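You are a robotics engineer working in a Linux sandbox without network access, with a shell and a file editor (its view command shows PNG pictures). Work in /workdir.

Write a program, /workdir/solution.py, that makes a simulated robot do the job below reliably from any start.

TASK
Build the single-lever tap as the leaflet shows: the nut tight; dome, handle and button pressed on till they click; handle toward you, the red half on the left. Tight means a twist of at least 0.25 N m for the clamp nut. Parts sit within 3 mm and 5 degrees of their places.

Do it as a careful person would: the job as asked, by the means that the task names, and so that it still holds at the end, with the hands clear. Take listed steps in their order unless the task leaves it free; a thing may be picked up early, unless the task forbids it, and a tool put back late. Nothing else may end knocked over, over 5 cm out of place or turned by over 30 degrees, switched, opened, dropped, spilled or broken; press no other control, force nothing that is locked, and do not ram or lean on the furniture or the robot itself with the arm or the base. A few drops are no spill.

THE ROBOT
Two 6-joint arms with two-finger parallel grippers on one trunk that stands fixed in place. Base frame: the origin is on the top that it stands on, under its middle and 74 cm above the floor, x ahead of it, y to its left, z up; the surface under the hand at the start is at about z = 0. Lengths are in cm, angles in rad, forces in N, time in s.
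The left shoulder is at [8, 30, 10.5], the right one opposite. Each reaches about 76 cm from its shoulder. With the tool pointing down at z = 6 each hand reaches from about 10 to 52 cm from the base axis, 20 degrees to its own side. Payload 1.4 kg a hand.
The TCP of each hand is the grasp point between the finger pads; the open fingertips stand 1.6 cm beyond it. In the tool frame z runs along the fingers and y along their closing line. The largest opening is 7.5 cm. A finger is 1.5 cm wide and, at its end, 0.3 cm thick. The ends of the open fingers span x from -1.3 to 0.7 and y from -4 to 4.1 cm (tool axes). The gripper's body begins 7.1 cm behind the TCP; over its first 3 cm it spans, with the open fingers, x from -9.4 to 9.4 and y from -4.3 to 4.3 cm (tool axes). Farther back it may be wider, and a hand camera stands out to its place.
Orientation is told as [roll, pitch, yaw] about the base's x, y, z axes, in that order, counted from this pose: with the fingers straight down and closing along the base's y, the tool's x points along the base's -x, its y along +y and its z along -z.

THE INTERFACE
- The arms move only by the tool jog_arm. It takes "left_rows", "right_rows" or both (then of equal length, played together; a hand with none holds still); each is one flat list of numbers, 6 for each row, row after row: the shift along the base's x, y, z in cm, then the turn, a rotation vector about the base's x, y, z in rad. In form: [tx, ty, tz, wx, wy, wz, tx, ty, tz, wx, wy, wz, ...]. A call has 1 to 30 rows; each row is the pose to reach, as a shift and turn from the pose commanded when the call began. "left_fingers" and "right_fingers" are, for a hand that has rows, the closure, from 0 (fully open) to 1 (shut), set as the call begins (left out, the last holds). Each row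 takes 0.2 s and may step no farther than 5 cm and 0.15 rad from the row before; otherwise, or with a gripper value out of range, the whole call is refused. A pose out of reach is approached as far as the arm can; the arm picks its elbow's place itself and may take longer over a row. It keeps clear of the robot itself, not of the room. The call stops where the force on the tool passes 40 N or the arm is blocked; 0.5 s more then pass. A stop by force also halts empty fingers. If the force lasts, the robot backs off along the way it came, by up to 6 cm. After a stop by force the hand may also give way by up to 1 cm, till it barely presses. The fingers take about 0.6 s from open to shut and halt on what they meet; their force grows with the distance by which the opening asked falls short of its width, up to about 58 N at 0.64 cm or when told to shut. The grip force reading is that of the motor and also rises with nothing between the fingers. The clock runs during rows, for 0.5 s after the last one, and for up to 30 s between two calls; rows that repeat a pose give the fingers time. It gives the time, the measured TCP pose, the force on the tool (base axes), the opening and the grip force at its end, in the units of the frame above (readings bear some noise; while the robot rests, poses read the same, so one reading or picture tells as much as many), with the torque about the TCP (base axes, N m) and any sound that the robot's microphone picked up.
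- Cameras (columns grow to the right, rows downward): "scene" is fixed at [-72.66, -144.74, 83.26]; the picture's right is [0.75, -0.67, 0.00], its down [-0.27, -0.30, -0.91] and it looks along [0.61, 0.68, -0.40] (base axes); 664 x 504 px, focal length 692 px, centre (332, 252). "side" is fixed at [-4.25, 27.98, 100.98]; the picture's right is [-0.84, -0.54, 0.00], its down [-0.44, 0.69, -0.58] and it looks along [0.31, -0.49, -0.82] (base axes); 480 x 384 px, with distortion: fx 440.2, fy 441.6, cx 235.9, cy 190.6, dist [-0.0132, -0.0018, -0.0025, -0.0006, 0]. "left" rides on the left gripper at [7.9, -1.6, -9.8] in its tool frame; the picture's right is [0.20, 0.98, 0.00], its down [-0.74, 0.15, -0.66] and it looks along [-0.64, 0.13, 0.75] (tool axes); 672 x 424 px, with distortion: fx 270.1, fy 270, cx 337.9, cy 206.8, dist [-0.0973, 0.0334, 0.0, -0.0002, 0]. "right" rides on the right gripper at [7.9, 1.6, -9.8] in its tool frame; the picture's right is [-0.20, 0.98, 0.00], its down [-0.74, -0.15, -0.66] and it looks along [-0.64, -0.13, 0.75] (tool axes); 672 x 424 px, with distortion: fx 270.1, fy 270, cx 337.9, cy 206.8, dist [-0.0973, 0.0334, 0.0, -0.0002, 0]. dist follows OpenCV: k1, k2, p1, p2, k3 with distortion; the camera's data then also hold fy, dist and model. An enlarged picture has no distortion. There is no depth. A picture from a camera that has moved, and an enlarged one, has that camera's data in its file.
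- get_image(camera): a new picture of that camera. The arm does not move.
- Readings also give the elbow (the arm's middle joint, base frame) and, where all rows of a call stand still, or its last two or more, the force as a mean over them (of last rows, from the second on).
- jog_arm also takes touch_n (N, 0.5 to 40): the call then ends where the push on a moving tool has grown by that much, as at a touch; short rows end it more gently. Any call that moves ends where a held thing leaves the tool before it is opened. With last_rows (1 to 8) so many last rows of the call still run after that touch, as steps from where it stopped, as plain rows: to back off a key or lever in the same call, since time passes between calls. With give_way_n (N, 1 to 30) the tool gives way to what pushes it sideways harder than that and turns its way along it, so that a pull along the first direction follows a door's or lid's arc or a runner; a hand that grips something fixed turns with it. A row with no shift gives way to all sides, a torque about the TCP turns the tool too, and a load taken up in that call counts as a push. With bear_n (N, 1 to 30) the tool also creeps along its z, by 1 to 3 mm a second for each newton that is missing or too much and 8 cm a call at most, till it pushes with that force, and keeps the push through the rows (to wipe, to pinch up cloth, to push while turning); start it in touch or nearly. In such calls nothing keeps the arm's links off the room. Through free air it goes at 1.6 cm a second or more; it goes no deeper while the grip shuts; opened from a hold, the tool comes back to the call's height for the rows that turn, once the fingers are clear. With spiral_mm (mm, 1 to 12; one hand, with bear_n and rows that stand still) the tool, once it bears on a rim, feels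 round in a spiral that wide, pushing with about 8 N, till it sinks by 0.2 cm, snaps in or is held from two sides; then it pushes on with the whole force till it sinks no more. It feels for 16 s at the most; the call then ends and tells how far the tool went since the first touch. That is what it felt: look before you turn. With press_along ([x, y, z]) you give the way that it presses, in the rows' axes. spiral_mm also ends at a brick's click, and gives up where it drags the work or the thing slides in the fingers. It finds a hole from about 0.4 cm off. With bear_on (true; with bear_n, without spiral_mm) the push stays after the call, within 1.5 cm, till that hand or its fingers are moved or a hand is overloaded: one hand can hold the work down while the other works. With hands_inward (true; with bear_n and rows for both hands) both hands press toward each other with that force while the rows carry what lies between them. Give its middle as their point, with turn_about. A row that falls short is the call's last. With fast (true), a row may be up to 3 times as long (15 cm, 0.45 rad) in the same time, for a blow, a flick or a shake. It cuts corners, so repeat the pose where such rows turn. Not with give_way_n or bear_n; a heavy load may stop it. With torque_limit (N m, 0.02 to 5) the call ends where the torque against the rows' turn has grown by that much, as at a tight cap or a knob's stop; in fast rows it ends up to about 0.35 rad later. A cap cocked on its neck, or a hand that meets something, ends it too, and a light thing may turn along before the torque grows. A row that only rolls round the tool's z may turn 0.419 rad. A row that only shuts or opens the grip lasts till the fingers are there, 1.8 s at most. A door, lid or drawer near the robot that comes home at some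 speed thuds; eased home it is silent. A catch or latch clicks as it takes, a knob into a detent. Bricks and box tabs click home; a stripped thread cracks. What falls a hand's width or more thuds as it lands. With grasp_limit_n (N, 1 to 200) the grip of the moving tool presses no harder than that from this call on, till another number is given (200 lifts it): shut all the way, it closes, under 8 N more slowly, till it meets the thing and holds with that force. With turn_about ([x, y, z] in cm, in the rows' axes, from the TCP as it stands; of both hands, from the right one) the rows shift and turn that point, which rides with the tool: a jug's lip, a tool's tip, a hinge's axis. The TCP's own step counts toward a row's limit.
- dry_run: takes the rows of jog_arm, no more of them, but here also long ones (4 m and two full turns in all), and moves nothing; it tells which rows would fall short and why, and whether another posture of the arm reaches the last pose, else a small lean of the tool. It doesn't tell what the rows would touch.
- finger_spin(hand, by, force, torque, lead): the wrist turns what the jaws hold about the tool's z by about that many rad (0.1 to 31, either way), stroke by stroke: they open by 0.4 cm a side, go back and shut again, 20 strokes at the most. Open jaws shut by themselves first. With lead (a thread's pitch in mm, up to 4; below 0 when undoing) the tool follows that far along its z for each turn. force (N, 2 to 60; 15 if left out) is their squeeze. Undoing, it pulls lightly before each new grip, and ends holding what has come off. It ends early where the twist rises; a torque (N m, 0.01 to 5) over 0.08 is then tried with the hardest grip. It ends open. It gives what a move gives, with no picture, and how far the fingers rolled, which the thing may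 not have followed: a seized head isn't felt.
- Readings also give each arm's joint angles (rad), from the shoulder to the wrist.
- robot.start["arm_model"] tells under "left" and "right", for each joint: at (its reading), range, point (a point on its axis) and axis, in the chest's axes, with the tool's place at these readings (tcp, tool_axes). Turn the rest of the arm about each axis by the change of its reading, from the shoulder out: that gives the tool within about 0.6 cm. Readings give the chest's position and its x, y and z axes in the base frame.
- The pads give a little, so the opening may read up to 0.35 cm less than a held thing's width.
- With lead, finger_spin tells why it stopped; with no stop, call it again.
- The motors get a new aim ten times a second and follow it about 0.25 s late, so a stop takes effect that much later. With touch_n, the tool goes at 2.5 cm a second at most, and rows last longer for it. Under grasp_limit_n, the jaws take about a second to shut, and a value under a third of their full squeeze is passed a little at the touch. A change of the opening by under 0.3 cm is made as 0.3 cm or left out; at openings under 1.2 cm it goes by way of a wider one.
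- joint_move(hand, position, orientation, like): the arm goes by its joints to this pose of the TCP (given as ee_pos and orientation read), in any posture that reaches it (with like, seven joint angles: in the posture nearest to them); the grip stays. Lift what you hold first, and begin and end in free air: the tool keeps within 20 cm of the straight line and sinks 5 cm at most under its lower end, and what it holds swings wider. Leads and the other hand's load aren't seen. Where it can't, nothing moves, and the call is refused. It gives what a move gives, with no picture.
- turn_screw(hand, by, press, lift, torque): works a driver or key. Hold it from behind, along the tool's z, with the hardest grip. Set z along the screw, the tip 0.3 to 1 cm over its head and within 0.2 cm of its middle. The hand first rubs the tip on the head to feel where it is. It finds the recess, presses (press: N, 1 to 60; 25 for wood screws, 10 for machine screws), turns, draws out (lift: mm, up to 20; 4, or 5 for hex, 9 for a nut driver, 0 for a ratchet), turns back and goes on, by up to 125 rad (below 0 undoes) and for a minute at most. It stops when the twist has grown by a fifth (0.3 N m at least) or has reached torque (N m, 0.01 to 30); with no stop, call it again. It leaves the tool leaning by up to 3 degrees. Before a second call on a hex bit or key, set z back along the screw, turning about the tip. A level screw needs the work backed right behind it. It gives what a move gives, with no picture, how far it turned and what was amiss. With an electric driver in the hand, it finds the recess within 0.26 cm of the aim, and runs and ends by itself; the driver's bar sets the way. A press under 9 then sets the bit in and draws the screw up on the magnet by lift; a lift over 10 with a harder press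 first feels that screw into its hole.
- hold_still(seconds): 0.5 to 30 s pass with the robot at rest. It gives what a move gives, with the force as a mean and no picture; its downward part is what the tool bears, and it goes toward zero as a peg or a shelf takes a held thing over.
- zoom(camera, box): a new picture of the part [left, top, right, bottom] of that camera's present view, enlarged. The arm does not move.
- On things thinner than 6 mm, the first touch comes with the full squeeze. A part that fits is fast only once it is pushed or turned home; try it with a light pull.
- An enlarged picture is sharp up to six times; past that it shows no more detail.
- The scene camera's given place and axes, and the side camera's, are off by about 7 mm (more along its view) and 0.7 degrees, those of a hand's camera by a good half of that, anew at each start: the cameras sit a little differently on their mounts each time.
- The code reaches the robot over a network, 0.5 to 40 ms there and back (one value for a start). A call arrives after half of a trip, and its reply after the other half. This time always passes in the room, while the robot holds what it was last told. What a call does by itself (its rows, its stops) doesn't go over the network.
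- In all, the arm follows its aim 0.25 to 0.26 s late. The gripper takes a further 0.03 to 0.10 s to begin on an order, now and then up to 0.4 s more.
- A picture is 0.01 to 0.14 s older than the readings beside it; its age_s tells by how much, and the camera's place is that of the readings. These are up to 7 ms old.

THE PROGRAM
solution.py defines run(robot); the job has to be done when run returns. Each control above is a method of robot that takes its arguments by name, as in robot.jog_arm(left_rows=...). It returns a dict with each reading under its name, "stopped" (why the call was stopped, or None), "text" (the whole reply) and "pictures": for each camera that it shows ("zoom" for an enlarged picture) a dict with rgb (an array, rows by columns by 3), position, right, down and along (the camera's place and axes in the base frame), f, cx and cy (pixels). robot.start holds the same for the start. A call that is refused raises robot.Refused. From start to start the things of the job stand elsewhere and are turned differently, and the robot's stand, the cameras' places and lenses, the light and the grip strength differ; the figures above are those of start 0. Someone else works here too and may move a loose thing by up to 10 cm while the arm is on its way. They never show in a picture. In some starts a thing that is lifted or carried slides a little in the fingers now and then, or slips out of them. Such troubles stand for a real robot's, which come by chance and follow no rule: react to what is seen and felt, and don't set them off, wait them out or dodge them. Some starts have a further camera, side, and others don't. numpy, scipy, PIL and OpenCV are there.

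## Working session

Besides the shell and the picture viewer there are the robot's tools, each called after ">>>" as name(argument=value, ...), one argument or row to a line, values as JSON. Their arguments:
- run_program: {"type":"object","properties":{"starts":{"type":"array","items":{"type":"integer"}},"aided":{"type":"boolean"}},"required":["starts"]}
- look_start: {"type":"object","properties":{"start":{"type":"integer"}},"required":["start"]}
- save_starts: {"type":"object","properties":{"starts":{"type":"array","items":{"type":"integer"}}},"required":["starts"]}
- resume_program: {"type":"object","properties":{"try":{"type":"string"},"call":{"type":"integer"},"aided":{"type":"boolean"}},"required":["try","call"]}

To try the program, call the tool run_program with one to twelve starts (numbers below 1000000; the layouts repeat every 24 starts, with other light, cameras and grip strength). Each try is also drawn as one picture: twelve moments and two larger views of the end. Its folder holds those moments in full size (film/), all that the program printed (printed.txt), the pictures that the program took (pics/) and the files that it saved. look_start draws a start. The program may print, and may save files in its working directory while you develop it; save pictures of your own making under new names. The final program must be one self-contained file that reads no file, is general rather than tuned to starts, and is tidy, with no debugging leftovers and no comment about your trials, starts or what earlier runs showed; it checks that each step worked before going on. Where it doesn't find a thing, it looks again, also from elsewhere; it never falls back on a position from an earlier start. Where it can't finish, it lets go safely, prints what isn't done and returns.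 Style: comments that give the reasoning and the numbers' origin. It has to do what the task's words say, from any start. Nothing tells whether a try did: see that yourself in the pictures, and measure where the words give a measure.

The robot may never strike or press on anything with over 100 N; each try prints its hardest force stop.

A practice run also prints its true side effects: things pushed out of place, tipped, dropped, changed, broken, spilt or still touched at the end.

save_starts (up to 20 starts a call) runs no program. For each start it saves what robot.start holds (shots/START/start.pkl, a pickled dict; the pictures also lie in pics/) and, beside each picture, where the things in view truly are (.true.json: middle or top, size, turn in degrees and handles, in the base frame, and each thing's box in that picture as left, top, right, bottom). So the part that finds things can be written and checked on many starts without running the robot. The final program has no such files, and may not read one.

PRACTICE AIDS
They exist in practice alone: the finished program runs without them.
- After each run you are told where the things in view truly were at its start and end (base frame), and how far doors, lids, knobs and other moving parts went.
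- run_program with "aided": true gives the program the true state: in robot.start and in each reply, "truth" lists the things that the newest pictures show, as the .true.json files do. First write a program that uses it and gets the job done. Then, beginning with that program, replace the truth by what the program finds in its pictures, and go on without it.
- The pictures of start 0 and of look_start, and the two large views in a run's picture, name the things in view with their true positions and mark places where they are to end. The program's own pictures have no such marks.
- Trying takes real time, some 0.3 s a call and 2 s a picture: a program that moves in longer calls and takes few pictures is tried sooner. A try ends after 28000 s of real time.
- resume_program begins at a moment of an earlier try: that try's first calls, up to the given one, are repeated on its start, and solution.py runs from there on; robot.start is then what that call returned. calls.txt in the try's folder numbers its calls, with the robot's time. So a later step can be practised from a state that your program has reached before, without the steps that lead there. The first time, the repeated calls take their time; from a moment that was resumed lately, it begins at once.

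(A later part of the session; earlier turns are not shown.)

```bash
cd /workdir; cat src/i_find.py
```

```text
# -------------------------------------------------------------- finding things
# What things stand on; these two are never explained away.
TABLE, BOARD = PAPER + 1, PAPER + 2


def resting(kind, R):
    """The pose with the axes R that has its lowest point on the table."""
    return pose(R, -(shape_of(kind, 24).vertices @ R[2]).min() * UP)


def rests_of(kind):
    """How a kind may lie, apart from its turn about the upright: as it is laid out, and after a fall."""
    over, side = rot([math.pi, 0, 0]), rot([0, -math.pi / 2, 0])
    if kind == "spout":
        # It sits on its peg, stands on its hub and its nose, lies on either side, or on its back.
        lying = [pose(rot([s * math.pi / 2, 0, 0]) @ rot([0, 0, -0.1 * s]), (0, 0, 2.75)) for s in (1, -1)]
        return ([pose(p=(0, 0, 1.2)), pose(rot([0, 0.35, 0]), (0, 0, 0.94)), *lying],
                [resting(kind, over @ rot([0, 0.23, 0]))])
    if kind == "glide ring":
        return [pose(p=(0, 0, 1.6))], [np.eye(4)]
    if kind == "handle":
        # The lever's end props it up, on its side or on its pin; there it may tip onto its rim.
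        fallen = [rot([s * math.pi / 2, 0, 0]) @ rot([0, 0, -0.17 * s]) for s in (1, -1)]
        fallen += [over @ rot([roll, 0, 0]) @ rot([0, 0.095, 0]) for roll in (0, 0.27, -0.27)]
    else:
        fallen = [over] * (kind in LIDS) + [side @ rot([0, 0, k * math.pi / 4]) for k in (0, 2, 6, 4, 1, 3, 5, 7)]
    return [np.eye(4)], [resting(kind, R) for R in fallen if kind in PARTS]


# These have nearly the same outline when they are upside down.
LIDS = ("nut", "dome", "button")
RESTS = {kind: sum(rests_of(kind), []) for kind in SOLIDS}
USUAL = {kind: len(rests_of(kind)[0]) for kind in SOLIDS}
# How many of the rests look different from afar; a round part's roll shows only by the button's colours.
UNLIKE = {kind: len(RESTS[kind]) for kind in SOLIDS} | {"base ring": 2, "cartridge": 2, "nut": 3, "dome": 3, "button": 6}
# The rests in which a part may be put down on the bare table.
SET_DOWN = {kind: [np.eye(4)] for kind in PARTS} | {"spout": RESTS["spout"][1:4]}
ROUND = ("base ring", "glide ring", "nut", "dome")
# Things that look the same after half a turn.
TWOFOLD = ("tap", "ribbed board")


def rest_of(kind, T):
    return int(np.argmin([norm((T - rest)[2] * (1, 1, 1, 0.2)) for rest in RESTS[kind]]))


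def levelled(kind, T):
    """The pose without the height and tilt that a fit's errors gave it."""
    rest, middle = RESTS[kind][rest_of(kind, T)], shape_of(kind, 24).middle
    level = flat_pose(0, 0, 0, yaw_of(T @ inv(rest))) @ rest
    return shifted(level, (apply(T, middle) - apply(level, middle)) * (1, 1, 0))


def at_rest(kind, T):
    """The spout may lie on other things, so its height and tilt are kept."""
    return T if kind == "spout" else levelled(kind, T)


def ramp(x, none, full):
    return np.clip((x - none) / (full - none), 0, 1)


def colour_maps(view):
    """For each material how much each pixel looks like it, 0 to 1.

    The measures are log(red/green) and log(blue/green); the limits lie between the clusters that
    the materials form in them. The teal table serves as the reference for cast and brightness.
    """
    red, green, blue = np.log(view.smooth + 8).transpose(2, 0, 1)
    u, v = red - green, blue - green
    teal = (u < -0.2) & (np.abs(v - 0.04) < 0.15)
    cast, level = (np.median(v[teal]) - 0.04, np.median(green[teal])) if teal.sum() > 500 else (0, 4.7)
    u, v, light = u + cast, v - cast, green - level
    yellow = -v - 1.7 * u
    maps = {TABLE: ramp(u, -0.07, -0.15) * ramp(np.abs(v - 0.04), 0.2, 0.12),
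            BLUE: ramp(v, 0.18, 0.3), RED: ramp(u + np.minimum(v, 0), 0.15, 0.3),
            BRASS: ramp(yellow, 0.06, 0.18) * ramp(v, -0.12, -0.22),
            WOOD: ramp(v, -0.07, -0.15) * ramp(u, 0, 0.05) * ramp(yellow, 0.25, 0.12)}
    coloured = np.maximum.reduce([maps[m] for m in (BLUE, RED, BRASS, WOOD)])
    maps[CHROME] = (1 - maps[TABLE]) * (1 - 0.8 * coloured)
    maps[WHITE] = (1 - maps[TABLE]) * (1 - coloured) * ramp(light, 0.1, 0.45)
    maps[YELLOW], maps[BOARD] = np.maximum(maps[BRASS], maps[WOOD]), maps[WOOD]
    return maps


def silhouette(view, bodies, grow):
    """The pixels that (shape, pose in the camera's axes) bodies cover, and `grow` more round them."""
    mask = np.zeros(view.rgb.shape[:2], np.uint8)
    for shape, A in bodies:
        corners = apply(A, shape.vertices)[shape.quads]
        for quad in np.round(view.pixels(corners[corners[..., 2].min(1) > 0.5])).astype(np.int32):
            cv2.fillConvexPoly(mask, quad, 1)
    return cv2.dilate(mask, np.ones((2 * grow + 1,) * 2)) > 0


def spread_out(points, count):
    """`count` of the points, each taken as far as may be from those before it."""
    chosen, far = [], np.full(len(points), np.inf)
    for _ in range(count):
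        chosen.append(points[far.argmax()])
        far = np.minimum(far, np.linalg.norm(points - chosen[-1], axis=1))
    return np.array(chosen)


_templates = {}


def template(kind, rest):
    """Groups (material, points): the thing's own materials, then a band of the ground round it.

    A point of the surface lies within the outline from every side, so one template serves all
    views. Of chrome only the top counts, for its sides mirror the table. A point of the band has
    two heights: the thing may hide its foot or its top, but never both.
    """
    if (kind, rest) not in _templates:
        shape, T = shape_of(kind, 24), RESTS[kind][rest]
        P, face = shape.surface_points(math.sqrt(shape.areas.sum() / 3000))
        P, material, up = apply(T, P), shape.material[face], shape.normals[face] @ T[2, :3]
        shown = (up > np.where(np.isin(material, (CHROME, WOOD)), 0.5, -0.5)) & ~np.isin(material, (BLACK, YELLOW))
        tree = cKDTree(P[:, :2])
        # Of a board, only what is clear of the things that stand on it.
        covered = np.array([P[column, 2].max() for column in tree.query_ball_point(P[:, :2], 0.35)]) > P[:, 2] + 0.3
        shown &= ~(covered & (material == WOOD))
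        # A lever, a tube or a peg is a group of its own, so that it can't be missing unnoticed.
        key = 2 * material + (face >= shape.main_faces)
        keys = np.unique(key[shown])
        groups = [(k // 2, spread_out(P[shown & (key == k)], 40 // len(keys))[:, None]) for k in keys]
        band = 0.6 + 0.06 * shape.radius
        x, y = (np.arange(P[:, k].min() - 2 * band, P[:, k].max() + 2 * band, band / 3) for k in (0, 1))
        around = np.stack(np.meshgrid(x, y), -1).reshape(-1, 2)
        around = spread_out(around[np.abs(tree.query(around)[0] - band) < band / 4], 32)
        heights = [P[column, 2] for column in tree.query_ball_point(around, 2 * band)]
        pairs = np.array([[(*p, z.min()), (*p, z.max())] for p, z in zip(around, heights)])
        groups.append((BOARD if (kind, rest) == ("glide ring", 0) else TABLE, pairs))
        _templates[kind, rest] = groups
    return _templates[kind, rest]


def borne_out(groups, evidence_at):
    """For each group of a template how well the evidence bears it out, 0 to 1; what is hidden gives 0.5."""
    means = np.array([sum(functools.reduce(np.maximum, [evidence_at(material, p) for p in pair]) for pair in points)
                      / len(points) for material, points in groups])
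    return np.maximum(0.5 + 0.5 * means, 0)


class Sight:
    """What one picture says about the table's top: evidence for each material, from -1 to 1.

    Pixels that the robot hides, or that a known thing explains, say 0.
    """
    RANGE = 85.0

    def __init__(self, view):
        self.view, maps = view, colour_maps(view)
        free = ~silhouette(view, view.blockers, 3)
        self.evidence = {m: ((2 * p - 1) * free).astype(np.float32) for m, p in maps.items()}
        # Teal things in the room are small beside the table.
        teal = cv2.morphologyEx(((maps[TABLE] > 0.5) & free).astype(np.uint8), cv2.MORPH_OPEN, np.ones((5, 5)))
        _, labels, stats, _ = cv2.connectedComponentsWithStats(teal)
        areas = np.r_[0, stats[1:, cv2.CC_STAT_AREA]]
        v, u = np.nonzero((areas > max(0.1 * areas.max(), 500))[labels][::3, ::3])
        self.table_pixels = 3 * np.stack([u, v], 1).astype(np.int32)
        # Beyond the table's outline the walls look like chrome and the floor like wood.
        over = np.zeros(free.shape, np.uint8)
        if len(u):
            cv2.fillConvexPoly(over, cv2.convexHull(self.table_pixels), 1)
        for m in (CHROME, WHITE, WOOD, RED):
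            self.evidence[m] = np.where(over, self.evidence[m], np.minimum(self.evidence[m], 0))

    def table_points(self):
        P = self.view.on_level(self.table_pixels, 0)
        return P[np.linalg.norm(P - self.view.eye, axis=1) < self.RANGE, :2]

    def explain(self, shape, T):
        """Takes a found thing out of the evidence for its own materials."""
        body, own = (shape, inv(self.view.T) @ T), set(shape.material)
        mask, pale = silhouette(self.view, [body], 2), {CHROME, WHITE}
        for m, evidence in self.evidence.items():
            if m in (TABLE, BOARD):
                evidence[mask] = np.maximum(evidence[mask], 0.3)
            elif m in own or PAPER in own or m in pale and own & pale:
                evidence[mask] = np.minimum(evidence[mask], 0)
        self.view.blockers.append(body)

    def explained(self):
        return [(shape, self.view.T @ A) for shape, A in self.view.blockers[2:]]

    def agreement(self, kind, T):
        rest = rest_of(kind, T)
        T = T @ inv(RESTS[kind][rest])

        def evidence_at(material, point):
            uv = self.view.project(apply(T, point))
            return self.evidence[material][round(uv[1]), round(uv[0])] if self.view.inside(uv, 0) else 0.0
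        shares = borne_out(template(kind, rest), evidence_at)
        return math.sqrt(shares.mean() * shares.min())

    def candidates(self, kind, rest, count):
        """The likeliest poses of a kind on the table."""
        view, shape, points = self.view, shape_of(kind, 24), self.table_points()
        if len(points) < 50:
            return []
        step = 0.3 if shape.radius < 2 else 0.5 if shape.radius < 8 else 0.7
        hull = cv2.convexHull(points.astype(np.float32))[:, 0]
        lo, hi = hull.min(0) - 4, hull.max(0) + 4
        nx, ny = ((hi - lo) / step).astype(int)
        pad = int(2.2 * shape.radius / step) + 8
        allowed = cv2.fillConvexPoly(np.zeros((ny, nx), np.uint8), np.round((hull - lo) / step).astype(np.int32), 1)
        allowed = cv2.dilate(allowed, np.ones((int(8 / step),) * 2))
        K = np.array([[view.f, 0, view.centre[0]], [0, view.f, view.centre[1]], [0, 0, 1]])
        A, levels = inv(view.T), {}

        def from_above(material, cell):
            """For each place on the grid the evidence at a point that lies `cell` steps off it."""
            i, j, h = cell
            if (material, h) not in levels:
                H = K @ np.c_[A[:3, :2] * step, apply(A, np.append(lo - pad * step, h * step))]
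                levels[material, h] = cv2.warpPerspective(self.evidence[material], H, (nx + 2 * pad, ny + 2 * pad),
                                                          flags=cv2.INTER_LINEAR | cv2.WARP_INVERSE_MAP)
            return levels[material, h][pad + j:pad + j + ny, pad + i:pad + i + nx]

        turns = 1 if kind in ROUND and abs(RESTS[kind][rest][2, 2]) > 0.5 else 12 if shape.radius < 5 else 48
        yaws = np.arange(turns // (1 + (kind in TWOFOLD))) * 2 * math.pi / turns
        groups = template(kind, rest)
        votes = allowed * np.array([
            borne_out([(m, np.round(points @ rot([0, 0, yaw]).T / step).astype(int).tolist()) for m, points in groups],
                      from_above).prod(0) for yaw in yaws]) ** (1 / len(groups))
        found, apart = [], int(max(2.5, 0.25 * shape.radius) / step)
        for _ in range(count):
            k, j, i = np.unravel_index(votes.argmax(), votes.shape)
            if votes[k, j, i] < 0.55:
                break
            found.append(flat_pose(*(lo + step * np.array([i, j])), 0, yaws[k]) @ RESTS[kind][rest])
            votes[:, max(j - apart, 0):j + apart + 1, max(i - apart, 0):i + apart + 1] = 0
        return found


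# Where the leaflet's title and twelve drawings darken the paper, in squares of 1.5 cm.
PRINT = np.array([[".+#".index(c) for c in row] for row in """
    .+###############+..........
    .++++++++++++++++...........
    ....+.......++.....++....++.
    ....##....++....++.....++...
    ...+##+...##...++#+...+##...
    .######.+###+..+###+..+##+..
    ..+###++++#+++++##+++.+#++..
    .......++++++++++++++...+...
    .......+.....+.....+#.....+.
    ..........+.................
    ...++.....+.....##.....##...
    ...##.....++....+#.....##...
    ...++....+++....+#.....#+...
    .......+.....+..+....++++...
    .......+.....+...#....+##+..
    ...+............+#....####..
    ..........+.....+#+...+##+..
    ...++..........#####........
    ..++#+...+++....+##+........
    """.split()], np.float32)


def match_print(view, planes):
    """Lays a picture onto leaning planes, and slides the leaflet's print over each; gives the best Fit.

    The print may slide 30 cm sideways, and 4.5 cm up or down to make up for the camera's error of pitch.
    """
    (rows, columns), up, sideways = PRINT.shape, 3, 20
    i, j = np.mgrid[-up:rows + up, -sideways:columns + sideways]
    grid = apply(SHEET, np.stack([0 * i, 1.5 * j - 20.25, 28.95 - 1.5 * i], -1))
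    uv = np.concatenate([view.project(apply(T, grid)) for T in planes]).astype(np.float32)
    # Brass, wood and grey all are darkest in blue.
    ink = -np.log(cv2.GaussianBlur(view.smooth[..., 2], (0, 0), 2) + 8)
    free = (~silhouette(view, view.blockers, 5)).astype(np.float32)
    ink, free = (cv2.remap(layer, uv, None, cv2.INTER_NEAREST) for layer in (ink - ink.mean(), free))
    # A normalised correlation over the squares that show.
    n, p, pp, k, kp, kk = (cv2.matchTemplate(free * ink ** a, PRINT ** b, cv2.TM_CCORR)
                           for a, b in ((0, 0), (0, 1), (0, 2), (1, 0), (1, 1), (2, 0)))
    match = (n * kp - k * p) / np.sqrt(np.maximum((n * pp - p * p) * (n * kk - k * k), 1))
    match *= np.sqrt(np.clip(n / (0.4 * PRINT.size), 0, 1)) * (np.arange(len(n)) % len(i) <= 2 * up)[:, None]
    row, column = np.unravel_index(match.argmax(), match.shape)
    slid = SHEET[:3, :3] @ (0, 1.5 * (column - sideways), 1.5 * (up - row % len(i)))
    return Fit(planes[row // len(i)] @ pose(p=slid), float(match.max()))
```

```bash
cd /workdir; cat src/j_survey.py; cat src/k_handle.py
```

```text
# ------------------------------------------------------------- looking around
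# Large things first: once they are explained, their pieces can't pass for small ones.
STAGES = [("tap",), ("peg board", "ribbed board"), ("spout",), ("glide ring",),
          ("base ring", "nut", "dome", "handle", "cartridge", "button")]


def freedom_of(kind, shift=1.5):
    """How far a thing may be from its guessed rest; the spout may lie on other things."""
    if kind == "spout":
        return spread((shift, shift, 0.6), 0.08, 0.12)
    return spread((shift, shift, 0.03), 0.004, 0.15)


def rated(sight, kind, fit, share=0.75):
    """Gives a fit its quality: mainly from its edges, less for wrong colours or if less than `share` of it shows."""
    # Wood before wood and chrome that mirrors the table leave some edges faint even in a right fit.
    edges = fit.score / {"ribbed board": 0.85, "dome": 0.92, "spout": 0.92}.get(kind, 1) * min(fit.count / 40, 1)
    fit.kind, fit.colour = kind, sight.agreement(kind, fit.T)
    colours = ramp(fit.colour, 0.35, 0.5) * (0.8 + 0.2 * ramp(fit.colour, 0.5, 0.8))
    fit.quality = edges * min(fit.share / share, 1) * colours - 0.004 * fit.surprise
    if norm(fit.T[:3, 3] - sight.view.eye) > 65:
        # From so far a tube or a rib is a few pixels, and a nearer look may overrule this one.
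        fit.quality = min(fit.quality, Thing.SURE - 0.03)
    return fit


def variants(kind, T, freedom):
    """Poses near T from which a fit would not get to each other by itself."""
    if kind == "tap":
        return [T @ flat_pose(0, 0, 0, a) for a in np.arange(12) * math.pi / 12]
    if kind == "spout":
        # The tube is striped by what it mirrors, so its turn is tried in steps of 0.5 cm at the nose.
        slopes = np.arange(-2, 3) * 0.05 if freedom[3, 3] > 0.05 ** 2 else [0]
        return [nudged(T, np.r_[0, 0, 0, slope * unit(np.cross(UP, T[:3, 0])) + turn * UP])
                for slope in slopes for turn in np.arange(-4, 5) * 0.03]
    return [T]


def offers(cell, arm, sight, kind, rests):
    """The two best fits of a kind in a whole picture, or three where two are to be found."""
    fits = [rated(sight, kind, refine([sight.view], shape_of(kind, 24), T, cell.doubt(arm, T, freedom_of(kind)),
                                      (10, 7, 5, 3, 2)))
            for rest in range(rests) for T in sight.candidates(kind, rest, 3)]
    fits = [fit for fit in fits if fit.quality * ramp(fit.colour, 0.1, 0.7) > (0.3 if kind == "tap" else 0.42)]
    return sorted(fits, key=lambda fit: -fit.quality * fit.colour)[:2 + (kind == "glide ring")]


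def colour_match(view, maps, shape, T):
    """The sum of the evidence (-1 to 1) at the shown points of a shape's painted faces, and their number."""
    P, face = shape.surface_points(shape.radius / 22)
    A = inv(view.T) @ T
    C, material = apply(A, P), shape.material[face]
    shown = shape.facing(inv(A)[:3, 3])[face] & np.isin(material, (BRASS, WOOD, BLUE, RED, YELLOW))
    shown &= view.inside(view.pixels(C))
    shown[shown] = ~view.hidden(C[shown], [(shape, A), *view.blockers])
    u, v = np.round(view.pixels(C[shown])).astype(int).T
    # The cartridge's rib is small and all that tells its turn, so it counts threefold.
    return sum((2 * maps[m][v, u] - 1)[material[shown] == m].sum() * (3 if m == YELLOW else 1)
               for m in set(material[shown])), len(u)


def examine(cell, arm, kind, T, others, freedom):
    """Fits a thing in an enlarged picture. Colours tell how the cartridge and the button are turned.

    The cartridge's stem is square, so with its rib hidden a `rival` turn may fit as well as the one at T.
    """
    shape = shape_of(kind)
    view = arm.look(apply(T, shape.middle), shape.radius + 1.5)
    view.blockers += [(other, inv(view.T) @ B) for other, B in others]
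    fit = search(view, shape, variants(kind, T, freedom), cell.doubt(arm, T, freedom), keep=3)
    fits = [fit]
    if kind in ("cartridge", "button"):
        maps, turns = colour_maps(view), [flat_pose(0, 0, 0, a) for a in np.arange(36) * math.pi / 18]
        match = np.array([total - count for total, count in
                          (colour_match(view, maps, shape_of(kind, 24), fit.T @ turn) for turn in turns)])
        likely = [turns[k] for k in np.argsort(-match)[:16] if match[k] >= match.max() - 12]
        fits = [refine([view], shape, fit.T @ turn, cell.doubt(arm, T @ turn, freedom), (10, 7, 5, 3, 2),
                       prior=T @ turn) for turn in likely]
    fit = max(fits, key=lambda f: f.score - 0.08 * (norm(gap(f.T, T)[3:]) > 0.6))
    fit.rival = any(f.score > fit.score - 0.08 and norm(gap(f.T, fit.T)[3:]) > 0.6 for f in fits)
    fit.view = view
    return fit


def blur(cell, arm, T):
    """By how many cm the arm's errors may misplace a thing at T beside the tap: twice their deviation."""
    return 2 * math.sqrt(cell.doubt(arm, T, 0, cell.tap_found).diagonal()[:3].max())


def read_leaflet(cell, arm, sight):
    """The leaflet stands behind the tap and faces whoever works here: that gives the tap's front.
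    The wall is behind the leaflet, and the tap's board is clamped square to it."""
    leaflet, view, shape = cell.leaflet, sight.view, shape_of("leaflet", 24)
    if not leaflet.sure or blur(cell, arm, leaflet.T) < leaflet.blur - 0.3:
        planes = [cell.tap @ flat_pose(0, 0, 0, side + turn) @ pose(p=(-back, 0, 0))
                  for side in (0, math.pi)[:2 - leaflet.sure] for turn in np.arange(-4, 5) * 0.05
                  for back in np.arange(8, 44, 1.5)]
        match = match_print(view, planes)
        standing, freedom = at_rest("leaflet", match.T), freedom_of("leaflet", 3)
        fit = refine([view], shape, match.T, cell.doubt(arm, standing, freedom), (8, 6, 4, 3, 2), prior=standing)
        # The print alone matches by 0.5 to 0.9, anything else by less than 0.45 and without the edges.
        if match.score + 0.2 * fit.score > 0.58 + 0.2 * leaflet.sure:
            leaflet.T = at_rest("leaflet", cell.learn(arm, view, fit, freedom) if fit.score > 0.7 else fit.T)
            leaflet.quality, leaflet.blur = 1.0, blur(cell, arm, leaflet.T) + 2 * (1 - fit.score)
            cell.calibration.x[-1] += math.pi * (cell.tap[:3, 0] @ leaflet.T[:3, 0] < 0)
            # Its stand is 19.3 cm deep; cable ducts stand out from the wall some 3 cm farther.
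            rear = apply(inv(cell.tap) @ leaflet.T, [(-19.3, -21, 0), (-19.3, 21, 0)])[:, 0].min()
            cell.walls = [cuboid((rear - 100, -200, -10), (rear + 3, 200, 200), cell.tap)]
    if leaflet.sure:
        sight.explain(shape, leaflet.T)


def check_known(cell, arm, sight):
    """Explains the things that are where they were; one whose place is bare counts as lost."""
    view = sight.view
    if cell.tap_found:
        shape, others = cell.tap_shapes()
        fit = search(view, shape, [cell.tap], cell.doubt(arm, cell.tap, CLAMPED, True), others)
        total, count = colour_match(view, colour_maps(view), shape, fit.T)
        if fit.score > 0.6 and fit.count > 80 and fit.surprise < 30 and total > 0.3 * count > 25:
            cell.learn(arm, view, fit, CLAMPED, True)
        for body in [(shape, cell.tap), *others]:
            sight.explain(*body)
        read_leaflet(cell, arm, sight)
    for thing in sorted(cell.loose(cell.leaflet), key=lambda t: -shape_of(t.kind, 24).radius):
        shape = shape_of(thing.kind, 24)
        middle = apply(inv(view.T) @ thing.T, shape.middle)
        if not thing.sure or not view.inside(view.pixels(middle), -view.f * shape.radius / max(middle[2], 5)):
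            continue
        doubt = cell.doubt(arm, thing.T, freedom_of(thing.kind, max(thing.blur, 0.6)))
        # A corner is enough to tell how near a known board is to its neighbours.
        fit = rated(sight, thing.kind, search(view, shape, [thing.T], doubt, keep=1), 0.75 if thing.kind in PARTS else 0.15)
        now = blur(cell, arm, thing.T)
        if fit.quality > 0.5:
            sight.explain(shape, fit.T)
            if fit.quality > Thing.SURE and now < thing.blur + 0.2 and norm(middle) < 25 + 4 * shape.radius:
                thing.T, thing.blur = at_rest(thing.kind, fit.T), now
        elif norm(middle) < 45 and now < 2 and sight.agreement(thing.kind, thing.T) < 0.3:
            thing.quality = 0.0
        else:
            sight.explain(shape, thing.T)


def scan(cell, arm):
    """Takes a picture where the arm stands, and places all that it shows of the missing things."""
    sight = Sight(arm.look())
    check_known(cell, arm, sight)
    for stage in STAGES:
        missing = [thing for thing in cell.things if not thing.sure and thing.kind in stage]
        rests = {thing.kind: (UNLIKE if cell.disturbed else USUAL)[thing.kind] for thing in missing}
        if stage == ("tap",) and not cell.tap_found:
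            rests = {"tap": 1}
        before, others = sight.view.T, sight.explained()
        fits = [rated(sight, kind, examine(cell, arm, kind, at_rest(kind, offer.T), others, freedom_of(kind)))
                for kind in rests for offer in offers(cell, arm, sight, kind, rests[kind])]
        for fit in sorted(fits, key=lambda fit: -fit.quality):
            T = sight.view.T @ inv(before) @ fit.T
            same = [t for t in cell.loose() if t.kind == fit.kind and norm(gap(t.T, T)[:3]) < 3.5]
            thing = min((t for t in same or missing if t in missing and t.kind == fit.kind),
                        key=lambda t: t.quality, default=None)
            sure = fit.quality >= Thing.SURE
            if thing is None:
                wanted = fit.kind == "tap" and sure and not cell.tap_found
            else:
                wanted = sure or fit.quality > 0.5 and all(norm(T[:3, 3] - p) > 4 for p in thing.refuted)
            if not wanted or sight.agreement(fit.kind, T) < 0.8 * fit.colour:
                continue
            if sure and sight.view.T is before and stage in STAGES[:2]:
                T = cell.learn(arm, fit.view, fit, freedom_of(fit.kind))
                sight.view.T = fit.view.T
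            if thing is None:
                cell.calibration.set_tap(arm, T)
                cell.tap_found = True
            else:
                missing.remove(thing)
                if fit.quality > thing.quality:
                    thing.T, thing.quality, thing.blur = at_rest(fit.kind, T), fit.quality, blur(cell, arm, T)
            sight.explain(shape_of(fit.kind, 24), T)
            if thing is None:
                read_leaflet(cell, arm, sight)
    return sight.view


def stance(arm, heading, out, height, lean):
    q = arm.kin.inverse(tool_pose((arm.kin.base[0] + out, arm.kin.base[1], height), 0, lean))[0]
    return np.r_[heading, q[1:]]


def outlooks(cell, arm, centre):
    """Postures to look from. Till the wall is known the arm stays drawn in and turns only inward."""
    headings = np.arange(-2.1 if cell.walls else 0, 2.5, 0.3)
    qs = [stance(arm, h, *s) for h in headings for s in ((17, 21.5, 0.33), (16, 16.8, 0.05))]
    if cell.walls:
        bearing = math.atan2(*(centre[:2] - arm.kin.base)[::-1])
        for turn, back in itertools.product((-1.2, -0.6, 0, 0.6, 1.2), (0, 10, 20)):
            place = flat_pose(*centre[:2], 20, bearing + turn) @ pose(p=(-back, 0, 0))
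            q, margin = arm.kin.inverse(tool_pose(place[:3, 3], bearing + turn, 0.1))
            qs += [q] * int(margin > 0.05)
    qs = np.array(qs)
    return qs[room(arm, qs, hand_balls(0), cell.space(arm)) > 2.5]


def shown_by(arm, q, spots, space):
    """How well the camera shows each spot from a posture, 0 to 1.

    The shut fingers hide a wedge, and what stands in the space hides what lies behind it.
    """
    camera = arm.true_pose(q) @ arm.mount
    C = apply(inv(camera), spots)
    x, y = (C[:, :2] / np.maximum(C[:, 2:], 1)).T
    shown = (np.abs(x) < 1.1) & (np.abs(y) < 0.66) & (np.abs(x) > 0.08 + 0.6 * (y + 0.05)) | (
        (np.abs(x) < 0.5) & (y > -0.66) & (y < -0.25))
    sight_lines = spots[shown, None] + unit(camera[:3, 3] - spots[shown])[:, None] * np.arange(3, 19, 3)[:, None]
    shown[shown] = space.distance(sight_lines).min(1) > 1
    return shown * ramp(np.linalg.norm(C, axis=1), 85, 30)


def survey(cell, wanted, tries):
    """Looks from wherever most of the unseen table shows, till the wanted things are found."""
    spots = np.stack(np.meshgrid(np.arange(-18, 90, 4.0), np.arange(-90, 91, 4.0), [1.0]), -1).reshape(-1, 3)
    unseen, used = np.ones(len(spots)), []
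    for count in range(tries):
        # What lies partly under something else never scores well, so the bar sinks as the search goes on.
        missing = [thing for thing in wanted if thing.quality < max(0.64 - 0.02 * max(count - 2, 0), 0.5)]
        if cell.tap_found and not missing:
            break
        gone = [thing.T[:3, 3] for thing in missing if thing.T is not None]
        # The parts lie round the tap; a moved or dropped one lies near where it was.
        centre, reach = (gone[0], 12) if gone else (cell.tap[:3, 3], 28) if cell.tap_found else ((35, 0, 0), 50)
        worth = unseen / (1 + (np.linalg.norm(spots - centre, axis=1) / (reach + 3 * count)) ** 4)
        worth *= Space(cell.walls).distance(spots) > 0 if cell.walls else 1
        space = cell.space(but=missing[0] if gone else None)
        choices = [((worth * shown_by(arm, q, spots, space)).sum() / (1 + 0.2 * norm(q - arm.read_angles())), arm, q)
                   for arm in cell.arms if arm.held is None for q in outlooks(cell, arm, centre)
                   if not any(arm is a and norm(q - p) < 0.1 for a, p in used)]
        if not choices:
            break
        _, arm, q = max(choices, key=lambda choice: choice[0])
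        used.append((arm, q))
        try:
            travel(arm, q, opening=0)
        except Setback:
            continue
        cell.disturbed |= count >= 8
        view = scan(cell, arm)
        C = apply(inv(view.T), spots)
        C[:, 2] = np.maximum(C[:, 2], 1)
        unseen *= 1 - 0.8 * shown_by(arm, q, spots, space) * ~view.hidden(C, view.blockers)


def wake_up(cell):
    """Draws both hands up and in without turning the arms, which is safe whatever stands about."""
    for arm in cell.arms:
        if arm.fit_mount(cell.robot.start["pictures"][arm.name]) < 0.6:
            arm.fit_mount(cell.call("get_image", camera=arm.name)["pictures"][arm.name])
        up = arm.kin.inverse(shifted(arm.read_pose(), (-1.5, 0, 4)))[0]
        arm.run(path_through(arm, [arm.aim, up, tucked(arm, up[0])], 3.2)[0], opening=0)
    for arm in cell.arms:
        scan(cell, arm)
# ---------------------------------------------------------- taking and leaving
# A part on the tap has about 1 mm of play round the axis; its height and its turn are in question.
ON_TAP = spread((0.06, 0.06, 0.4), 0.025, 0.15)
# The fingers let go this much wider than the part.
LETTING_GO = 1.4


def middle_of(cell, thing):
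    return apply(cell.pose_of(thing), shape_of(thing.kind).middle)


def go_to_view(cell, arm, thing, near, whim, used=()):
    """Moves to a posture close to the angles `near` from which the camera sees a thing well, if there is one,
    and from another side than from the places `used`.

    A loose thing is seen steeply and with all that lies round it, with the fingers 10 cm over the
    table. A part on the tap is seen closer and more from the side, which shows its height.
    """
    closest, slant = (20, 0.9) if thing in cell.stack else (26, 0.55)
    point = middle_of(cell, thing)
    bearing = math.atan2(*(point[:2] - arm.kin.base)[::-1])
    poses = []
    for turn, lean in itertools.product(np.arange(-6, 7) * 0.3, (-0.15, 0.1, 0.35, 0.6)):
        T = tool_pose(point, bearing + turn, lean)
        poses += [shifted(T, point - apply(T @ arm.mount, (closest + farther) * unit((0, row, 1))))
                  for row in (-0.45, -0.2) for farther in (0, 4, 9, 15)]
    q, margin = arm.kin.inverse(np.array(poses))
    cameras = np.array(poses) @ arm.mount
    rays = cameras[:, :3, 3] - point
    sight_lines = point + unit(rays)[:, None] * np.array([4, 6, 8, 11, 14, 18])[:, None]
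    # All of the thing should be in the picture's upper half, which is free of the fingers.
    C = carried(np.linalg.inv(cameras), part_balls(thing.kind, cell.pose_of(thing)))
    cut_off = ((np.abs(C[..., 1] / C[..., 2] + 0.3) > 0.38) | (np.abs(C[..., 0] / C[..., 2]) > 1.1)).mean(1)
    cost = (0.6 * np.linalg.norm(q - near, axis=1) + 0.1 * np.linalg.norm(rays, axis=1) + 6 * cut_off
            + 1.5 * np.abs(np.arccos(unit(rays)[:, 2]) - slant) + whim * cell.chance.random(len(q))
            + 2 * ramp(cell.space(but=thing).distance(sight_lines).min(1), 1.5, -0.5))
    for eye in used:
        cost += 6 * ramp(unit(rays[:, :2]) @ unit((eye - point)[:2]), math.cos(0.9), 1)
    gaps = room(arm, q, hand_balls(FULL_OPENING), cell.space(arm))
    cost = np.where((margin > 0.05) & (gaps > 2), cost + 0.5 * np.maximum(4 - gaps, 0), np.inf)
    if cost.min() < np.inf:
        travel(arm, q[cost.argmin()], FULL_OPENING)
    return cost.min() < np.inf


def inspect(cell, arm, thing, guesses=()):
    """Measures how a part sits on the tap, also trying `guesses` in the tap's axes; tells whether it shows."""
    shape = shape_of(thing.kind)
    view = arm.look(middle_of(cell, thing), max(shape.radius + 1.5, 6 if guesses else 4.5))
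    cell.measure_tap(arm, view, but=thing)
    tap, others = cell.tap_shapes(but=thing)
    poses = [cell.tap @ T for T in (cell.stack[thing], *guesses)]
    fit = search(view, shape, poses, cell.doubt(arm, poses[0], ON_TAP, True), [(tap, cell.tap), *others], keep=4)
    if fit.score < 0.5 or fit.count < 40:
        return False
    T = cell.learn(arm, view, fit, ON_TAP, True)
    cell.stack[thing] = inv(cell.tap) @ T
    return True


def grounded(cell, spout):
    """The spout's pose with its hub on what lies under it: the peg's board or the table."""
    under = apply(spout.T, (0, 0, 2.4)) * (1, 1, 0) + 0.6 * UP
    ground = 1.2 * (cell.space(but=spout).distance(under) < 0)
    lowest = apply(spout.T, Shape(pieces_of("spout", 24)[0]).vertices)[:, 2].min()
    return shifted(spout.T, (ground - lowest) * UP)


def locate(cell, arm, thing, whole):
    """Finds a part's exact pose from where the hand is; gives by how many cm it was off, a turn
    counted as the way of a fingertip 4 cm out.

    Only a picture that holds the `whole` spout tells its tilt where it lies on something.
    """
    kind, middle = thing.kind, pose(p=shape_of(thing.kind).middle)
    before = cell.pose_of(thing) @ middle
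    if thing in cell.stack:
        if not inspect(cell, arm, thing):
            raise Setback(f"the {kind} doesn't show on the tap")
    else:
        T, shift = levelled(kind, thing.T), max(thing.blur / 2, 0.8)
        freedom = spread((shift, shift, 0.03), 0.004, 0.15)
        if kind == "spout" and cell.space(but=thing).clearance(part_balls(kind, T)) < 0.5:
            T, freedom = grounded(cell, thing), spread((shift, shift, 0.15), 0.08 if whole else 0.02, 0.1)
        fit = examine(cell, arm, kind, T, [(shape_of(k, 24), A) for k, A in cell.standing(thing)], freedom)
        # Chrome that mirrors the table shows under half of its edges; a fit to nothing scores up to 0.3.
        if fit.score < (0.4 if fit.surprise < 12 else 0.55) or fit.count < 60:
            thing.quality = 0.0
            thing.refuted.append(thing.T[:3, 3])
            raise Setback(f"the {kind} isn't where it was")
        # A fit that is far from its guess tells of a moved part, not of the arm's errors.
        thing.T = cell.learn(arm, fit.view, fit, freedom) if fit.surprise < 30 else fit.T
        thing.quality, thing.blur, thing.rival = max(thing.quality, fit.score), blur(cell, arm, thing.T), fit.rival
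    off = gap(cell.pose_of(thing) @ middle, before)
    return max(norm(off[:3]), 4 * norm(off[3:]))


def look_over(cell, arm, thing, near, whim):
    """Looks at a part and its neighbours from a safe height; tells whether it lay where it was thought to."""
    park(cell.other(arm))
    used = []
    while len(used) < 3 and go_to_view(cell, arm, thing, near, whim, used):
        before = middle_of(cell, thing)
        used.append(scan(cell, arm).eye)
        if norm(middle_of(cell, thing) - before) > 4:
            return False
        locate(cell, arm, thing, whole=True)
        if not thing.rival:
            break
    return True


def grip(cell, plan):
    """Takes a last look from over the part and shuts the fingers on it; False if it has moved."""
    arm, thing = plan.arm, plan.thing
    park(cell.other(arm))
    travel(arm, over(arm, cell.pose_of(thing) @ plan.grasp, HOVER), plan.opening)
    for _ in range(3):
        arm.steady(over(arm, cell.pose_of(thing) @ plan.grasp, HOVER))
        arm.take_up_load()
        off = locate(cell, arm, thing, whole=False)
        if off > 1.5:
            return False
        if off < 0.4:
            break
    T = cell.pose_of(thing) @ plan.grasp
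    arm.settle(over(arm, T, 3), 0.15)
    for attempt in range(3):
        off = arm.steady(T)
        # Friction holds a stretched arm up by 0.4 cm at the most, and a fingertip may brush the table.
        if off[2] > (0.5 if attempt else 0.9):
            arm.line(over(arm, T, HOVER))
            raise Setback(f"the fingers met something on their way to the {thing.kind}")
        if norm(off[:3]) < 0.15:
            break
        arm.take_up_load()
    arm.set_opening(0)
    # The pads give by up to 0.35 cm.
    if not plan.width - 0.5 < arm.opening < plan.width + 0.15:
        arm.set_opening(plan.opening)
        arm.line(over(arm, T, HOVER))
        raise Setback(f"the fingers didn't shut on the {thing.kind}")
    arm.held, arm.held_width, thing.quality, thing.rival = thing, arm.opening, 1.0, False
    arm.in_hand = inv(arm.true_pose()) @ cell.pose_of(thing)
    # The fingers draw the part to their middle.
    arm.in_hand[1, 3] -= apply(arm.in_hand, plan.grasp[:3, 3])[1]
    cell.stack.pop(thing, None)
    return True


def take(cell, planner, whim):
    """Grips a part as `planner` tells, planning anew after each look; gives the plan that it followed."""
    looked = set()
    for _ in range(9):
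        plan = planner()
        arm, thing = plan.arm, plan.thing
        # A plan counts as failed till it has got through.
        thing.failures.append(plan)
        if (arm, thing) not in looked:
            near = arm.angles(cell.pose_of(thing) @ plan.grasp) if plan.cost < math.inf else arm.read_angles()
            if look_over(cell, arm, thing, near, whim):
                looked.add((arm, thing))
        elif plan.cost == math.inf:
            raise Setback(f"no hand can get at the {thing.kind}")
        elif grip(cell, plan):
            thing.failures.clear()
            return plan
        else:
            looked.clear()
        thing.failures.pop()
    raise Setback(f"the {thing.kind} doesn't stay in its place")


def look_in_hand(cell, arm):
    shape = shape_of(arm.held.kind)
    cell.measure_held(arm, arm.look(apply(arm.held_pose, shape.middle), shape.radius + 1.5))


def lift(cell, arm):
    """Raises the held part. It may slide in the fingers, so it is its own rise that counts."""
    spout = arm.held.kind == "spout"
    arm.set_load(SPOUT_WEIGHT * spout)
    # The spout has to come off its peg.
    goal = arm.held_pose[2, 3] + HOVER + 1.5 * spout
    for _ in range(3):
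        if goal - arm.held_pose[2, 3] > 0.8:
            arm.steady(over(arm, arm.true_pose(), goal - arm.held_pose[2, 3]))
            arm.take_up_load()
            look_in_hand(cell, arm)


def let_go(cell, arm, on_tap=None):
    """Opens the hand and draws it up. The part is left on the table, or at the pose `on_tap`."""
    arm.set_load(0.0)
    thing, tool = arm.held, arm.true_pose()
    arm.set_opening(arm.held_width + LETTING_GO + 0.15)
    arm.held, rise = None, HOVER
    if on_tap is None:
        thing.T, thing.blur = levelled(thing.kind, tool @ arm.in_hand), 2.0
    else:
        cell.stack[thing] = on_tap
        if norm(tool[:2, 3] - cell.tap[:2, 3]) < 4:
            rise = max(stack_top(cell) + 1.5 + TIP - tool[2, 3], 3)
    if abs(tool[2, 1]) > 0.2:
        # One finger is partly under the part, so the hand first draws back along the fingers.
        tool = tool @ pose(p=(0, 0, -2))
        arm.line(tool)
    arm.line(shifted(tool, rise * UP))


def choose_place(cell, arm):
    """The pose in which to let go of the held part: as level as may be, where it has the easiest way on."""
    thing = arm.held
    step = next(step for step in cell.steps if step.kind == thing.kind and step.thing not in cell.stack)
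    detour, (poses, tipping) = Detour(cell, thing, step), releases(thing.kind)
    onward = np.where(detour.free, np.minimum(detour.lying, 50), np.inf)
    onward += (0.3 + step.whim) * cell.chance.random(onward.shape)
    balls, space = hand_balls(arm.held_width + 1), planning_space(cell, arm, thing)
    least, best, place = tipping + onward.min(1)[:, None], math.inf, None
    for rest, k in zip(*np.unravel_index(least.argsort(None), least.shape)):
        if least[rest, k] < best - 0.5:
            tools = detour.places @ poses[rest, k] @ inv(arm.in_hand)
            cost = pose_cost(arm, [tools, over(arm, tools, HOVER)], balls, space) + tipping[rest, k] + onward[rest]
            if cost.min() < best:
                best, place = cost.min(), detour.places[cost.argmin()] @ poses[rest, k]
    if place is None:
        raise Setback(f"no place to put the {thing.kind} down")
    return place


def put_down(cell, arm):
    T = choose_place(cell, arm)
    travel(arm, shifted(T @ inv(arm.in_hand), HOVER * UP))
    look_in_hand(cell, arm)
    arm.settle(shifted(T @ inv(arm.in_hand), 2.5 * UP), 0.2)
    # The table is where the hand stays behind its command.
    for height in np.arange(0.8, -1.8, -0.5):
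        if arm.steady(shifted(T @ inv(arm.in_hand), height * UP))[2] > 0.3:
            break
    let_go(cell, arm)
```

```bash
cd /workdir; cat src/l_fit.py src/m_steps.py src/z_run.py
```

```text
# ------------------------------------------------------------ work on the tap
class Fitting:
    """Leads a held part along the tap's axis. Heights are those of its underside over the table."""

    def __init__(self, cell, step, plan):
        self.cell, self.step, self.arm, self.target = cell, step, plan.arm, plan.target
        self.clicks, self.unseen = cell.clicks, 0

    def goal(self, z, turn=0.0):
        return self.cell.tap @ flat_pose(0, 0, z - self.target[2, 3], turn) @ self.target

    def tool_at(self, z, turn=0.0):
        return self.goal(z, turn) @ inv(self.arm.in_hand)

    @property
    def height(self):
        return self.arm.held_pose[2, 3]

    def cost_at(self, tool, opening):
        return pose_cost(self.arm, [tool], hand_balls(opening), self.cell.space(self.arm))

    def see(self, below=0.5, radius=4.5):
        """One picture shows both the part and the tap, so the arm's errors drop out between them."""
        view = self.arm.look(self.cell.tap[:3, 3] + (self.height - below) * UP, radius)
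        self.unseen = 0 if self.cell.measure_held(self.arm, view) else self.unseen + 1
        if self.unseen == 2:
            raise Setback(f"the {self.step.kind} doesn't show between the fingers")
        self.cell.measure_tap(self.arm, view)

    def play(self, heights, forces=0.0, turns=0.0, tremor=0.8):
        """Plays rows of heights, downward forces and turns; gives the height at which the part ends."""
        commands = [self.arm.angles(self.tool_at(z, turn), force)
                    for z, force, turn in np.broadcast(heights, forces, turns)]
        self.arm.tremble(commands + commands[-1:] * 2, tremor, 4)
        return self.height

    def align(self, z, tolerance):
        """Brings the part onto the axis at a height. The fits have 0.8 to 1 mm of play."""
        for _ in range(5):
            off = gap(self.arm.held_pose, self.goal(z))
            if norm(off[:2]) < tolerance and abs(off[2]) < 0.2 and norm(off[3:5]) < 0.012 and abs(off[5]) < 0.02:
                return
            self.arm.steady(self.tool_at(z))
            self.arm.take_up_load()
            self.see()

    def approach(self):
        """Carries the part over the tap, as high as the arm can, till the camera has shown where it is."""
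        top, entry = stack_top(self.cell), self.step.part.entry
        for above in (4, 3, 2.2, 1.5):
            if self.arm.kin.inverse(self.tool_at(top + above))[1] > 0.06:
                break
        travel(self.arm, self.tool_at(top + above))
        # The board's edges in the wider picture tell how the tap is turned.
        self.see(below=top / 2, radius=10)
        self.arm.steady(self.tool_at(top + 1.5))
        self.arm.take_up_load()
        self.see()
        way = np.array([self.tool_at(z) for z in (max(self.step.seat, LOWEST), entry)])
        if not np.isfinite(self.cost_at(way, self.arm.held_width + 0.8)).all():
            raise Setback(f"the {self.step.kind} has slid too far in the fingers")
        if top > entry + 0.1:
            self.align(top + 0.5, 0.15)

    def slide_on(self, edge):
        """Feels the part over an edge with 4 N and leads it down; where it hangs, it is aligned anew."""
        halt = self.step.halt
        for _ in range(5):
            self.align(edge + 0.4, 0.07)
            z = self.play(np.r_[np.linspace(self.height, edge - 0.1, 5), [edge - 0.1] * 6],
                          np.r_[[0] * 5, 1, 2, 3, 4, 4, 4])
            while halt + 0.1 < z < edge - 0.35:
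                # A stretch of 1.5 cm can't press harder than about 10 N.
                edge, z = z, self.play(np.linspace(z, max(z - 1.5, halt), 5))
            if z < halt + 0.25:
                return
            self.see()
            edge = self.height
        raise Setback(f"the {self.step.kind} doesn't slide on")

    def press(self):
        """Pushes harder till the click is heard. Without one, a pull of 5 N tells whether the part holds."""
        step = self.step
        try:
            # The arm stops by itself at 40 N.
            for force in np.linspace(0.6 * step.part.click, min(1.3 * step.part.click + 10, 36), 5):
                self.play([step.halt] * 3, force, tremor=0.5)
                if self.cell.clicks > self.clicks:
                    break
            pressed = self.play(step.seat, np.linspace(force, 0, 4), tremor=0.5)
        finally:
            step.secured = self.cell.clicks > self.clicks
        if not step.secured:
            step.secured = self.play(step.seat, [-2, -5, -5, -5], tremor=0.5) < pressed + 0.45
            self.play(step.seat, [0, 3, 3, 0], tremor=0.5)

    def stroke(self, z, turn, end, twists):
        """Turns the nut clockwise till `end` or till it is tight; gives where it ended, and whether tight.

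        The joints' friction shows in the twist, so only what it has beyond its usual value counts.
        Tight is then 0.45 N m, well over the 0.25 asked for, or a lasting 0.3 where the pads slip.
        """
        beyond = [0.0] * 3
        while turn > end:
            # Near the end the twist grows by 2.3 N m a radian.
            start, turn = turn, max(turn - (0.24 if beyond[-1] < 0.18 else 0.07), end)
            self.play(z, 4.0, [(start + turn) / 2, turn], tremor=0)
            twists.append(self.arm.reading("wrist_torque")[2])
            beyond.append(twists[-1] - np.clip(np.median(twists), 0, 0.3))
            if min(beyond[-2:]) > 0.45 or np.median(beyond[-4:]) > 0.3:
                return turn, True
            if norm(gap(self.arm.held_pose, self.goal(z))[:2]) > 0.6:
                # Slipping pads walk off the nut sideways, so they need a new grip.
                return turn, sorted(beyond[-6:])[-2] > 0.3
        return turn, False

    def tighten(self):
        """Screws the nut down stroke by stroke. It is tight when two grips in a row find it so."""
        step, arm = self.step, self.arm
        z, wide = (step.seat + step.halt) / 2, step.part.width + LETTING_GO
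        turns = np.arange(-11, 12) * 0.2
        barred = turns[self.cost_at(np.array([self.tool_at(z, turn) for turn in turns]), wide) > 2]
        end, start = barred[barred < -0.5].max(initial=-2.2) + 0.2, barred[barred > 0.5].min(initial=2.2) - 0.2
        turn, twists, was_tight, turned = 0.0, [], False, 0.0
        # The thread takes three turns, and its start may be up to one turn away.
        while turned < 6 * 2 * math.pi:
            before = turn
            turn, tight = self.stroke(z, turn, end, twists)
            self.play(z, 0.0, [turn], tremor=0)
            if tight and was_tight:
                step.secured = True
                return
            was_tight, turned = tight, turned + before - turn
            arm.set_opening(wide)
            back = min(start, max(end + 1.2, 0.4)) if tight else start
            self.play(z, 0.0, np.linspace(turn, back, int(abs(back - turn) / 0.12) + 3), tremor=0.6)
            turn = back
            arm.set_opening(0)
            if abs(arm.opening - arm.held_width) > 0.4:
                raise Setback("the fingers didn't shut on the nut")
        raise Setback("the nut doesn't get tight")

    def finish(self):
        """Brings home a part that has slid on, and lets go of it."""
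        step = self.step
        if step.kind == "nut":
            self.tighten()
        elif step.part.click:
            self.press()
        elif step.halt <= step.seat:
            self.play(step.halt, [2, 4, 6, 6, 6, 3, 0])
        let_go(self.cell, self.arm, step.home(yaw_of(self.target)))

    def swivel(self):
        turn = wrap(yaw_of(inv(self.goal(self.height)) @ self.arm.held_pose))
        self.play(self.height, 0.0, np.r_[np.linspace(turn, 0, int(abs(turn) / 0.05) + 2), [0] * 4])
        let_go(self.cell, self.arm, self.target)
# ------------------------------------------------------------------ the steps
def recover(cell):
    """Empties the hands after a setback, and notes where the part has got to."""
    for arm in cell.arms:
        if arm.held is None:
            continue
        thing, T = arm.held, arm.held_pose
        on_tap, lost = inv(cell.tap) @ T, arm.opening < max(arm.held_width - 0.8, 0.25)
        # No loose part lies within the tap's board.
        over_tap = norm(on_tap[:2, 3]) < 5
        if lost:
            arm.load = 0.0
            arm.take_up_load()
        if over_tap and on_tap[2, 3] < PARTS[thing.kind].entry - 0.3:
            arm.line(arm.true_pose())
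            let_go(cell, arm, flat_pose(0, 0, on_tap[2, 3], yaw_of(on_tap)))
        elif lost:
            arm.held, thing.quality, thing.blur = None, 0.0, 5.0
            thing.T = flat_pose(T[0, 3], T[1, 3], 0, yaw_of(T)) @ SET_DOWN[thing.kind][0]
            if over_tap:
                cell.stack[thing] = flat_pose(0, 0, PARTS[thing.kind].entry, yaw_of(on_tap))
            arm.line(shifted(arm.true_pose(), 2 * UP))
        else:
            if over_tap:
                arm.line(shifted(arm.true_pose(), max(stack_top(cell) + 1.5 - T[2, 3], 0) * UP))
            look_in_hand(cell, arm)
            put_down(cell, arm)


def look_at_tap(cell, step, guesses):
    """Measures a part on the tap with the hand that is nearer, from up to three places."""
    arm = min(cell.arms, key=lambda a: norm(a.true_pose()[:2, 3] - cell.tap[:2, 3]) + norm(a.kin.base - cell.tap[:2, 3]))
    for attempt in range(3):
        if (go_to_view(cell, arm, step.thing, arm.read_angles(), 2.0 * attempt + step.whim)
                and inspect(cell, arm, step.thing, guesses)):
            return True
    return False


def sits_home(cell, step):
    """Looks whether a part is down and level. The task allows 3 mm and 5 degrees."""
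    thing = step.thing
    yaw = yaw_of(cell.stack[thing])
    guesses = [shifted(step.home(yaw), rise * UP) for rise in np.arange(0, step.part.entry - step.seat + 0.5, 0.7)]
    if not look_at_tap(cell, step, guesses) and not thing.sure:
        # It fell over the tap, but not onto it.
        del cell.stack[thing]
        return False
    T = cell.stack[thing]
    if T[2, 3] > step.seat + 0.27 or tilt_of(inv(step.home(yaw_of(T))) @ T) > 0.08:
        return False
    cell.stack[thing], thing.quality = step.home(yaw_of(T)), 1.0
    return True


def swivel(cell, step, yaw):
    plan = take(cell, lambda: plan_on_tap(cell, step, step.home(yaw), swivel=True), step.whim)
    Fitting(cell, step, plan).swivel()


def straighten(cell, step):
    """Looks whether the spout or the handle points to the front, within half of what the task allows,
    and swivels it there if not."""
    yaw = yaw_of(cell.stack[step.thing])
    if not look_at_tap(cell, step, [step.home(yaw + turn) for turn in np.arange(-20, 21) * 0.03]):
        raise Setback(f"the {step.kind} doesn't show on the tap")
    yaw = yaw_of(cell.stack[step.thing])
    cell.stack[step.thing] = step.home(yaw)
    if abs(yaw) > 0.044:
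        swivel(cell, step, 0.0)
    return abs(yaw) <= 0.044


def best_plan(cell, step):
    """The cheapest way onto the tap for any part of the step's kind; looks for one if none is known."""
    things = [thing for thing in cell.things if thing.kind == step.kind and thing not in cell.stack]
    if all(thing.quality < 0.5 for thing in things):
        survey(cell, [min(things, key=lambda thing: thing.T is None)], 12)
    plans = [plan_fitting(cell, thing, step) for thing in things if thing.quality >= 0.5]
    if not plans:
        raise Setback(f"the {step.kind} isn't to be found")
    return min(plans, key=lambda plan: plan.cost)


def make_room(cell, step):
    """Swivels the spout aside where it makes a part hard to get at."""
    spout, plan = cell.step_for("spout"), best_plan(cell, step)
    if spout.thing not in cell.stack or plan.cost < 4.5:
        return
    now, gains = cell.stack[spout.thing], {}
    for yaw in (0.0, -0.45, 0.45, -0.9, 0.9):
        if plan_on_tap(cell, spout, spout.home(yaw), swivel=True).cost < math.inf:
            cell.stack[spout.thing] = spout.home(yaw)
            gains[yaw] = min(plan.cost, 50) - plan_fitting(cell, plan.thing, step).cost - abs(yaw)
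            cell.stack[spout.thing] = now
    if max(gains.values(), default=0) > 1.5:
        swivel(cell, spout, max(gains, key=gains.get))


def advance(cell, step):
    """Brings a step one move nearer to its end; tells whether it is done."""
    # The button turns with the handle, so it goes on in line with that.
    yaw = yaw_of(cell.stack[cell.step_for("handle").thing]) if step.kind == "button" else 0.0
    if step.thing in cell.stack:
        if sits_home(cell, step) and step.secured:
            return True
        if step.thing in cell.stack:
            target = step.home(yaw if step.part.keyed else yaw_of(cell.stack[step.thing]))
            plan = take(cell, lambda: plan_on_tap(cell, step, target, swivel=False), step.whim)
            fitting = Fitting(cell, step, plan)
            if fitting.height > step.halt + 0.25:
                fitting.slide_on(fitting.height)
            fitting.finish()
        return False
    make_room(cell, step)
    plan = take(cell, lambda: best_plan(cell, step), step.whim)
    step.thing = plan.thing
    lift(cell, plan.arm)
    if plan.target is None:
        put_down(cell, plan.arm)
        step.whim += 0.2
    else:
        plan.target = flat_pose(0, 0, 0, yaw) @ plan.target
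        fitting = Fitting(cell, step, plan)
        fitting.approach()
        fitting.slide_on(step.part.entry)
        fitting.finish()
    return False


def persist(cell, step, action):
    """Repeats an action till it reports success, and mends what goes wrong on the way."""
    step.whim = 0.0
    for _ in range(16):
        try:
            recover(cell)
            if action(cell, step):
                return True
        except Setback as setback:
            print(f"{step.kind}: {setback}")
            step.whim += 0.5
            if step.whim > 4:
                break
    return False
def build(cell):
    """Does the job; gives what isn't done."""
    wake_up(cell)
    survey(cell, cell.things, 12)
    if not cell.tap_found or not cell.leaflet.sure:
        return ["the tap's body or the leaflet, which tells its front, wasn't found; nothing is built"]
    cell.disturbed = True
    spout, handle = cell.step_for("spout"), cell.step_for("handle")
    for number, step in enumerate(cell.steps):
        if step is handle:
            # Later the lever is in the way of a hand that swivels the spout.
            persist(cell, spout, straighten)
        if not persist(cell, step, advance):
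            return [f"the {later.kind} isn't fitted" for later in cell.steps[number:]]
        if step is handle:
            persist(cell, handle, straighten)
    return [f"the {step.kind} doesn't point to the front" for step in (spout, handle)
            if not persist(cell, step, straighten)]


def withdraw(cell):
    """Puts down whatever is still held, and takes both hands away from the work."""
    for _ in range(3):
        try:
            recover(cell)
            for arm in cell.arms:
                park(arm)
            return
        except Setback as setback:
            print(f"withdrawing: {setback}")


def run(robot):
    cell = Cell(robot)
    try:
        undone = build(cell)
    except Setback as setback:
        undone = [f"the work couldn't begin: {setback}"]
    withdraw(cell)
    print("Not done: " + "; ".join(undone) + "." if undone else "The tap is built.")
```

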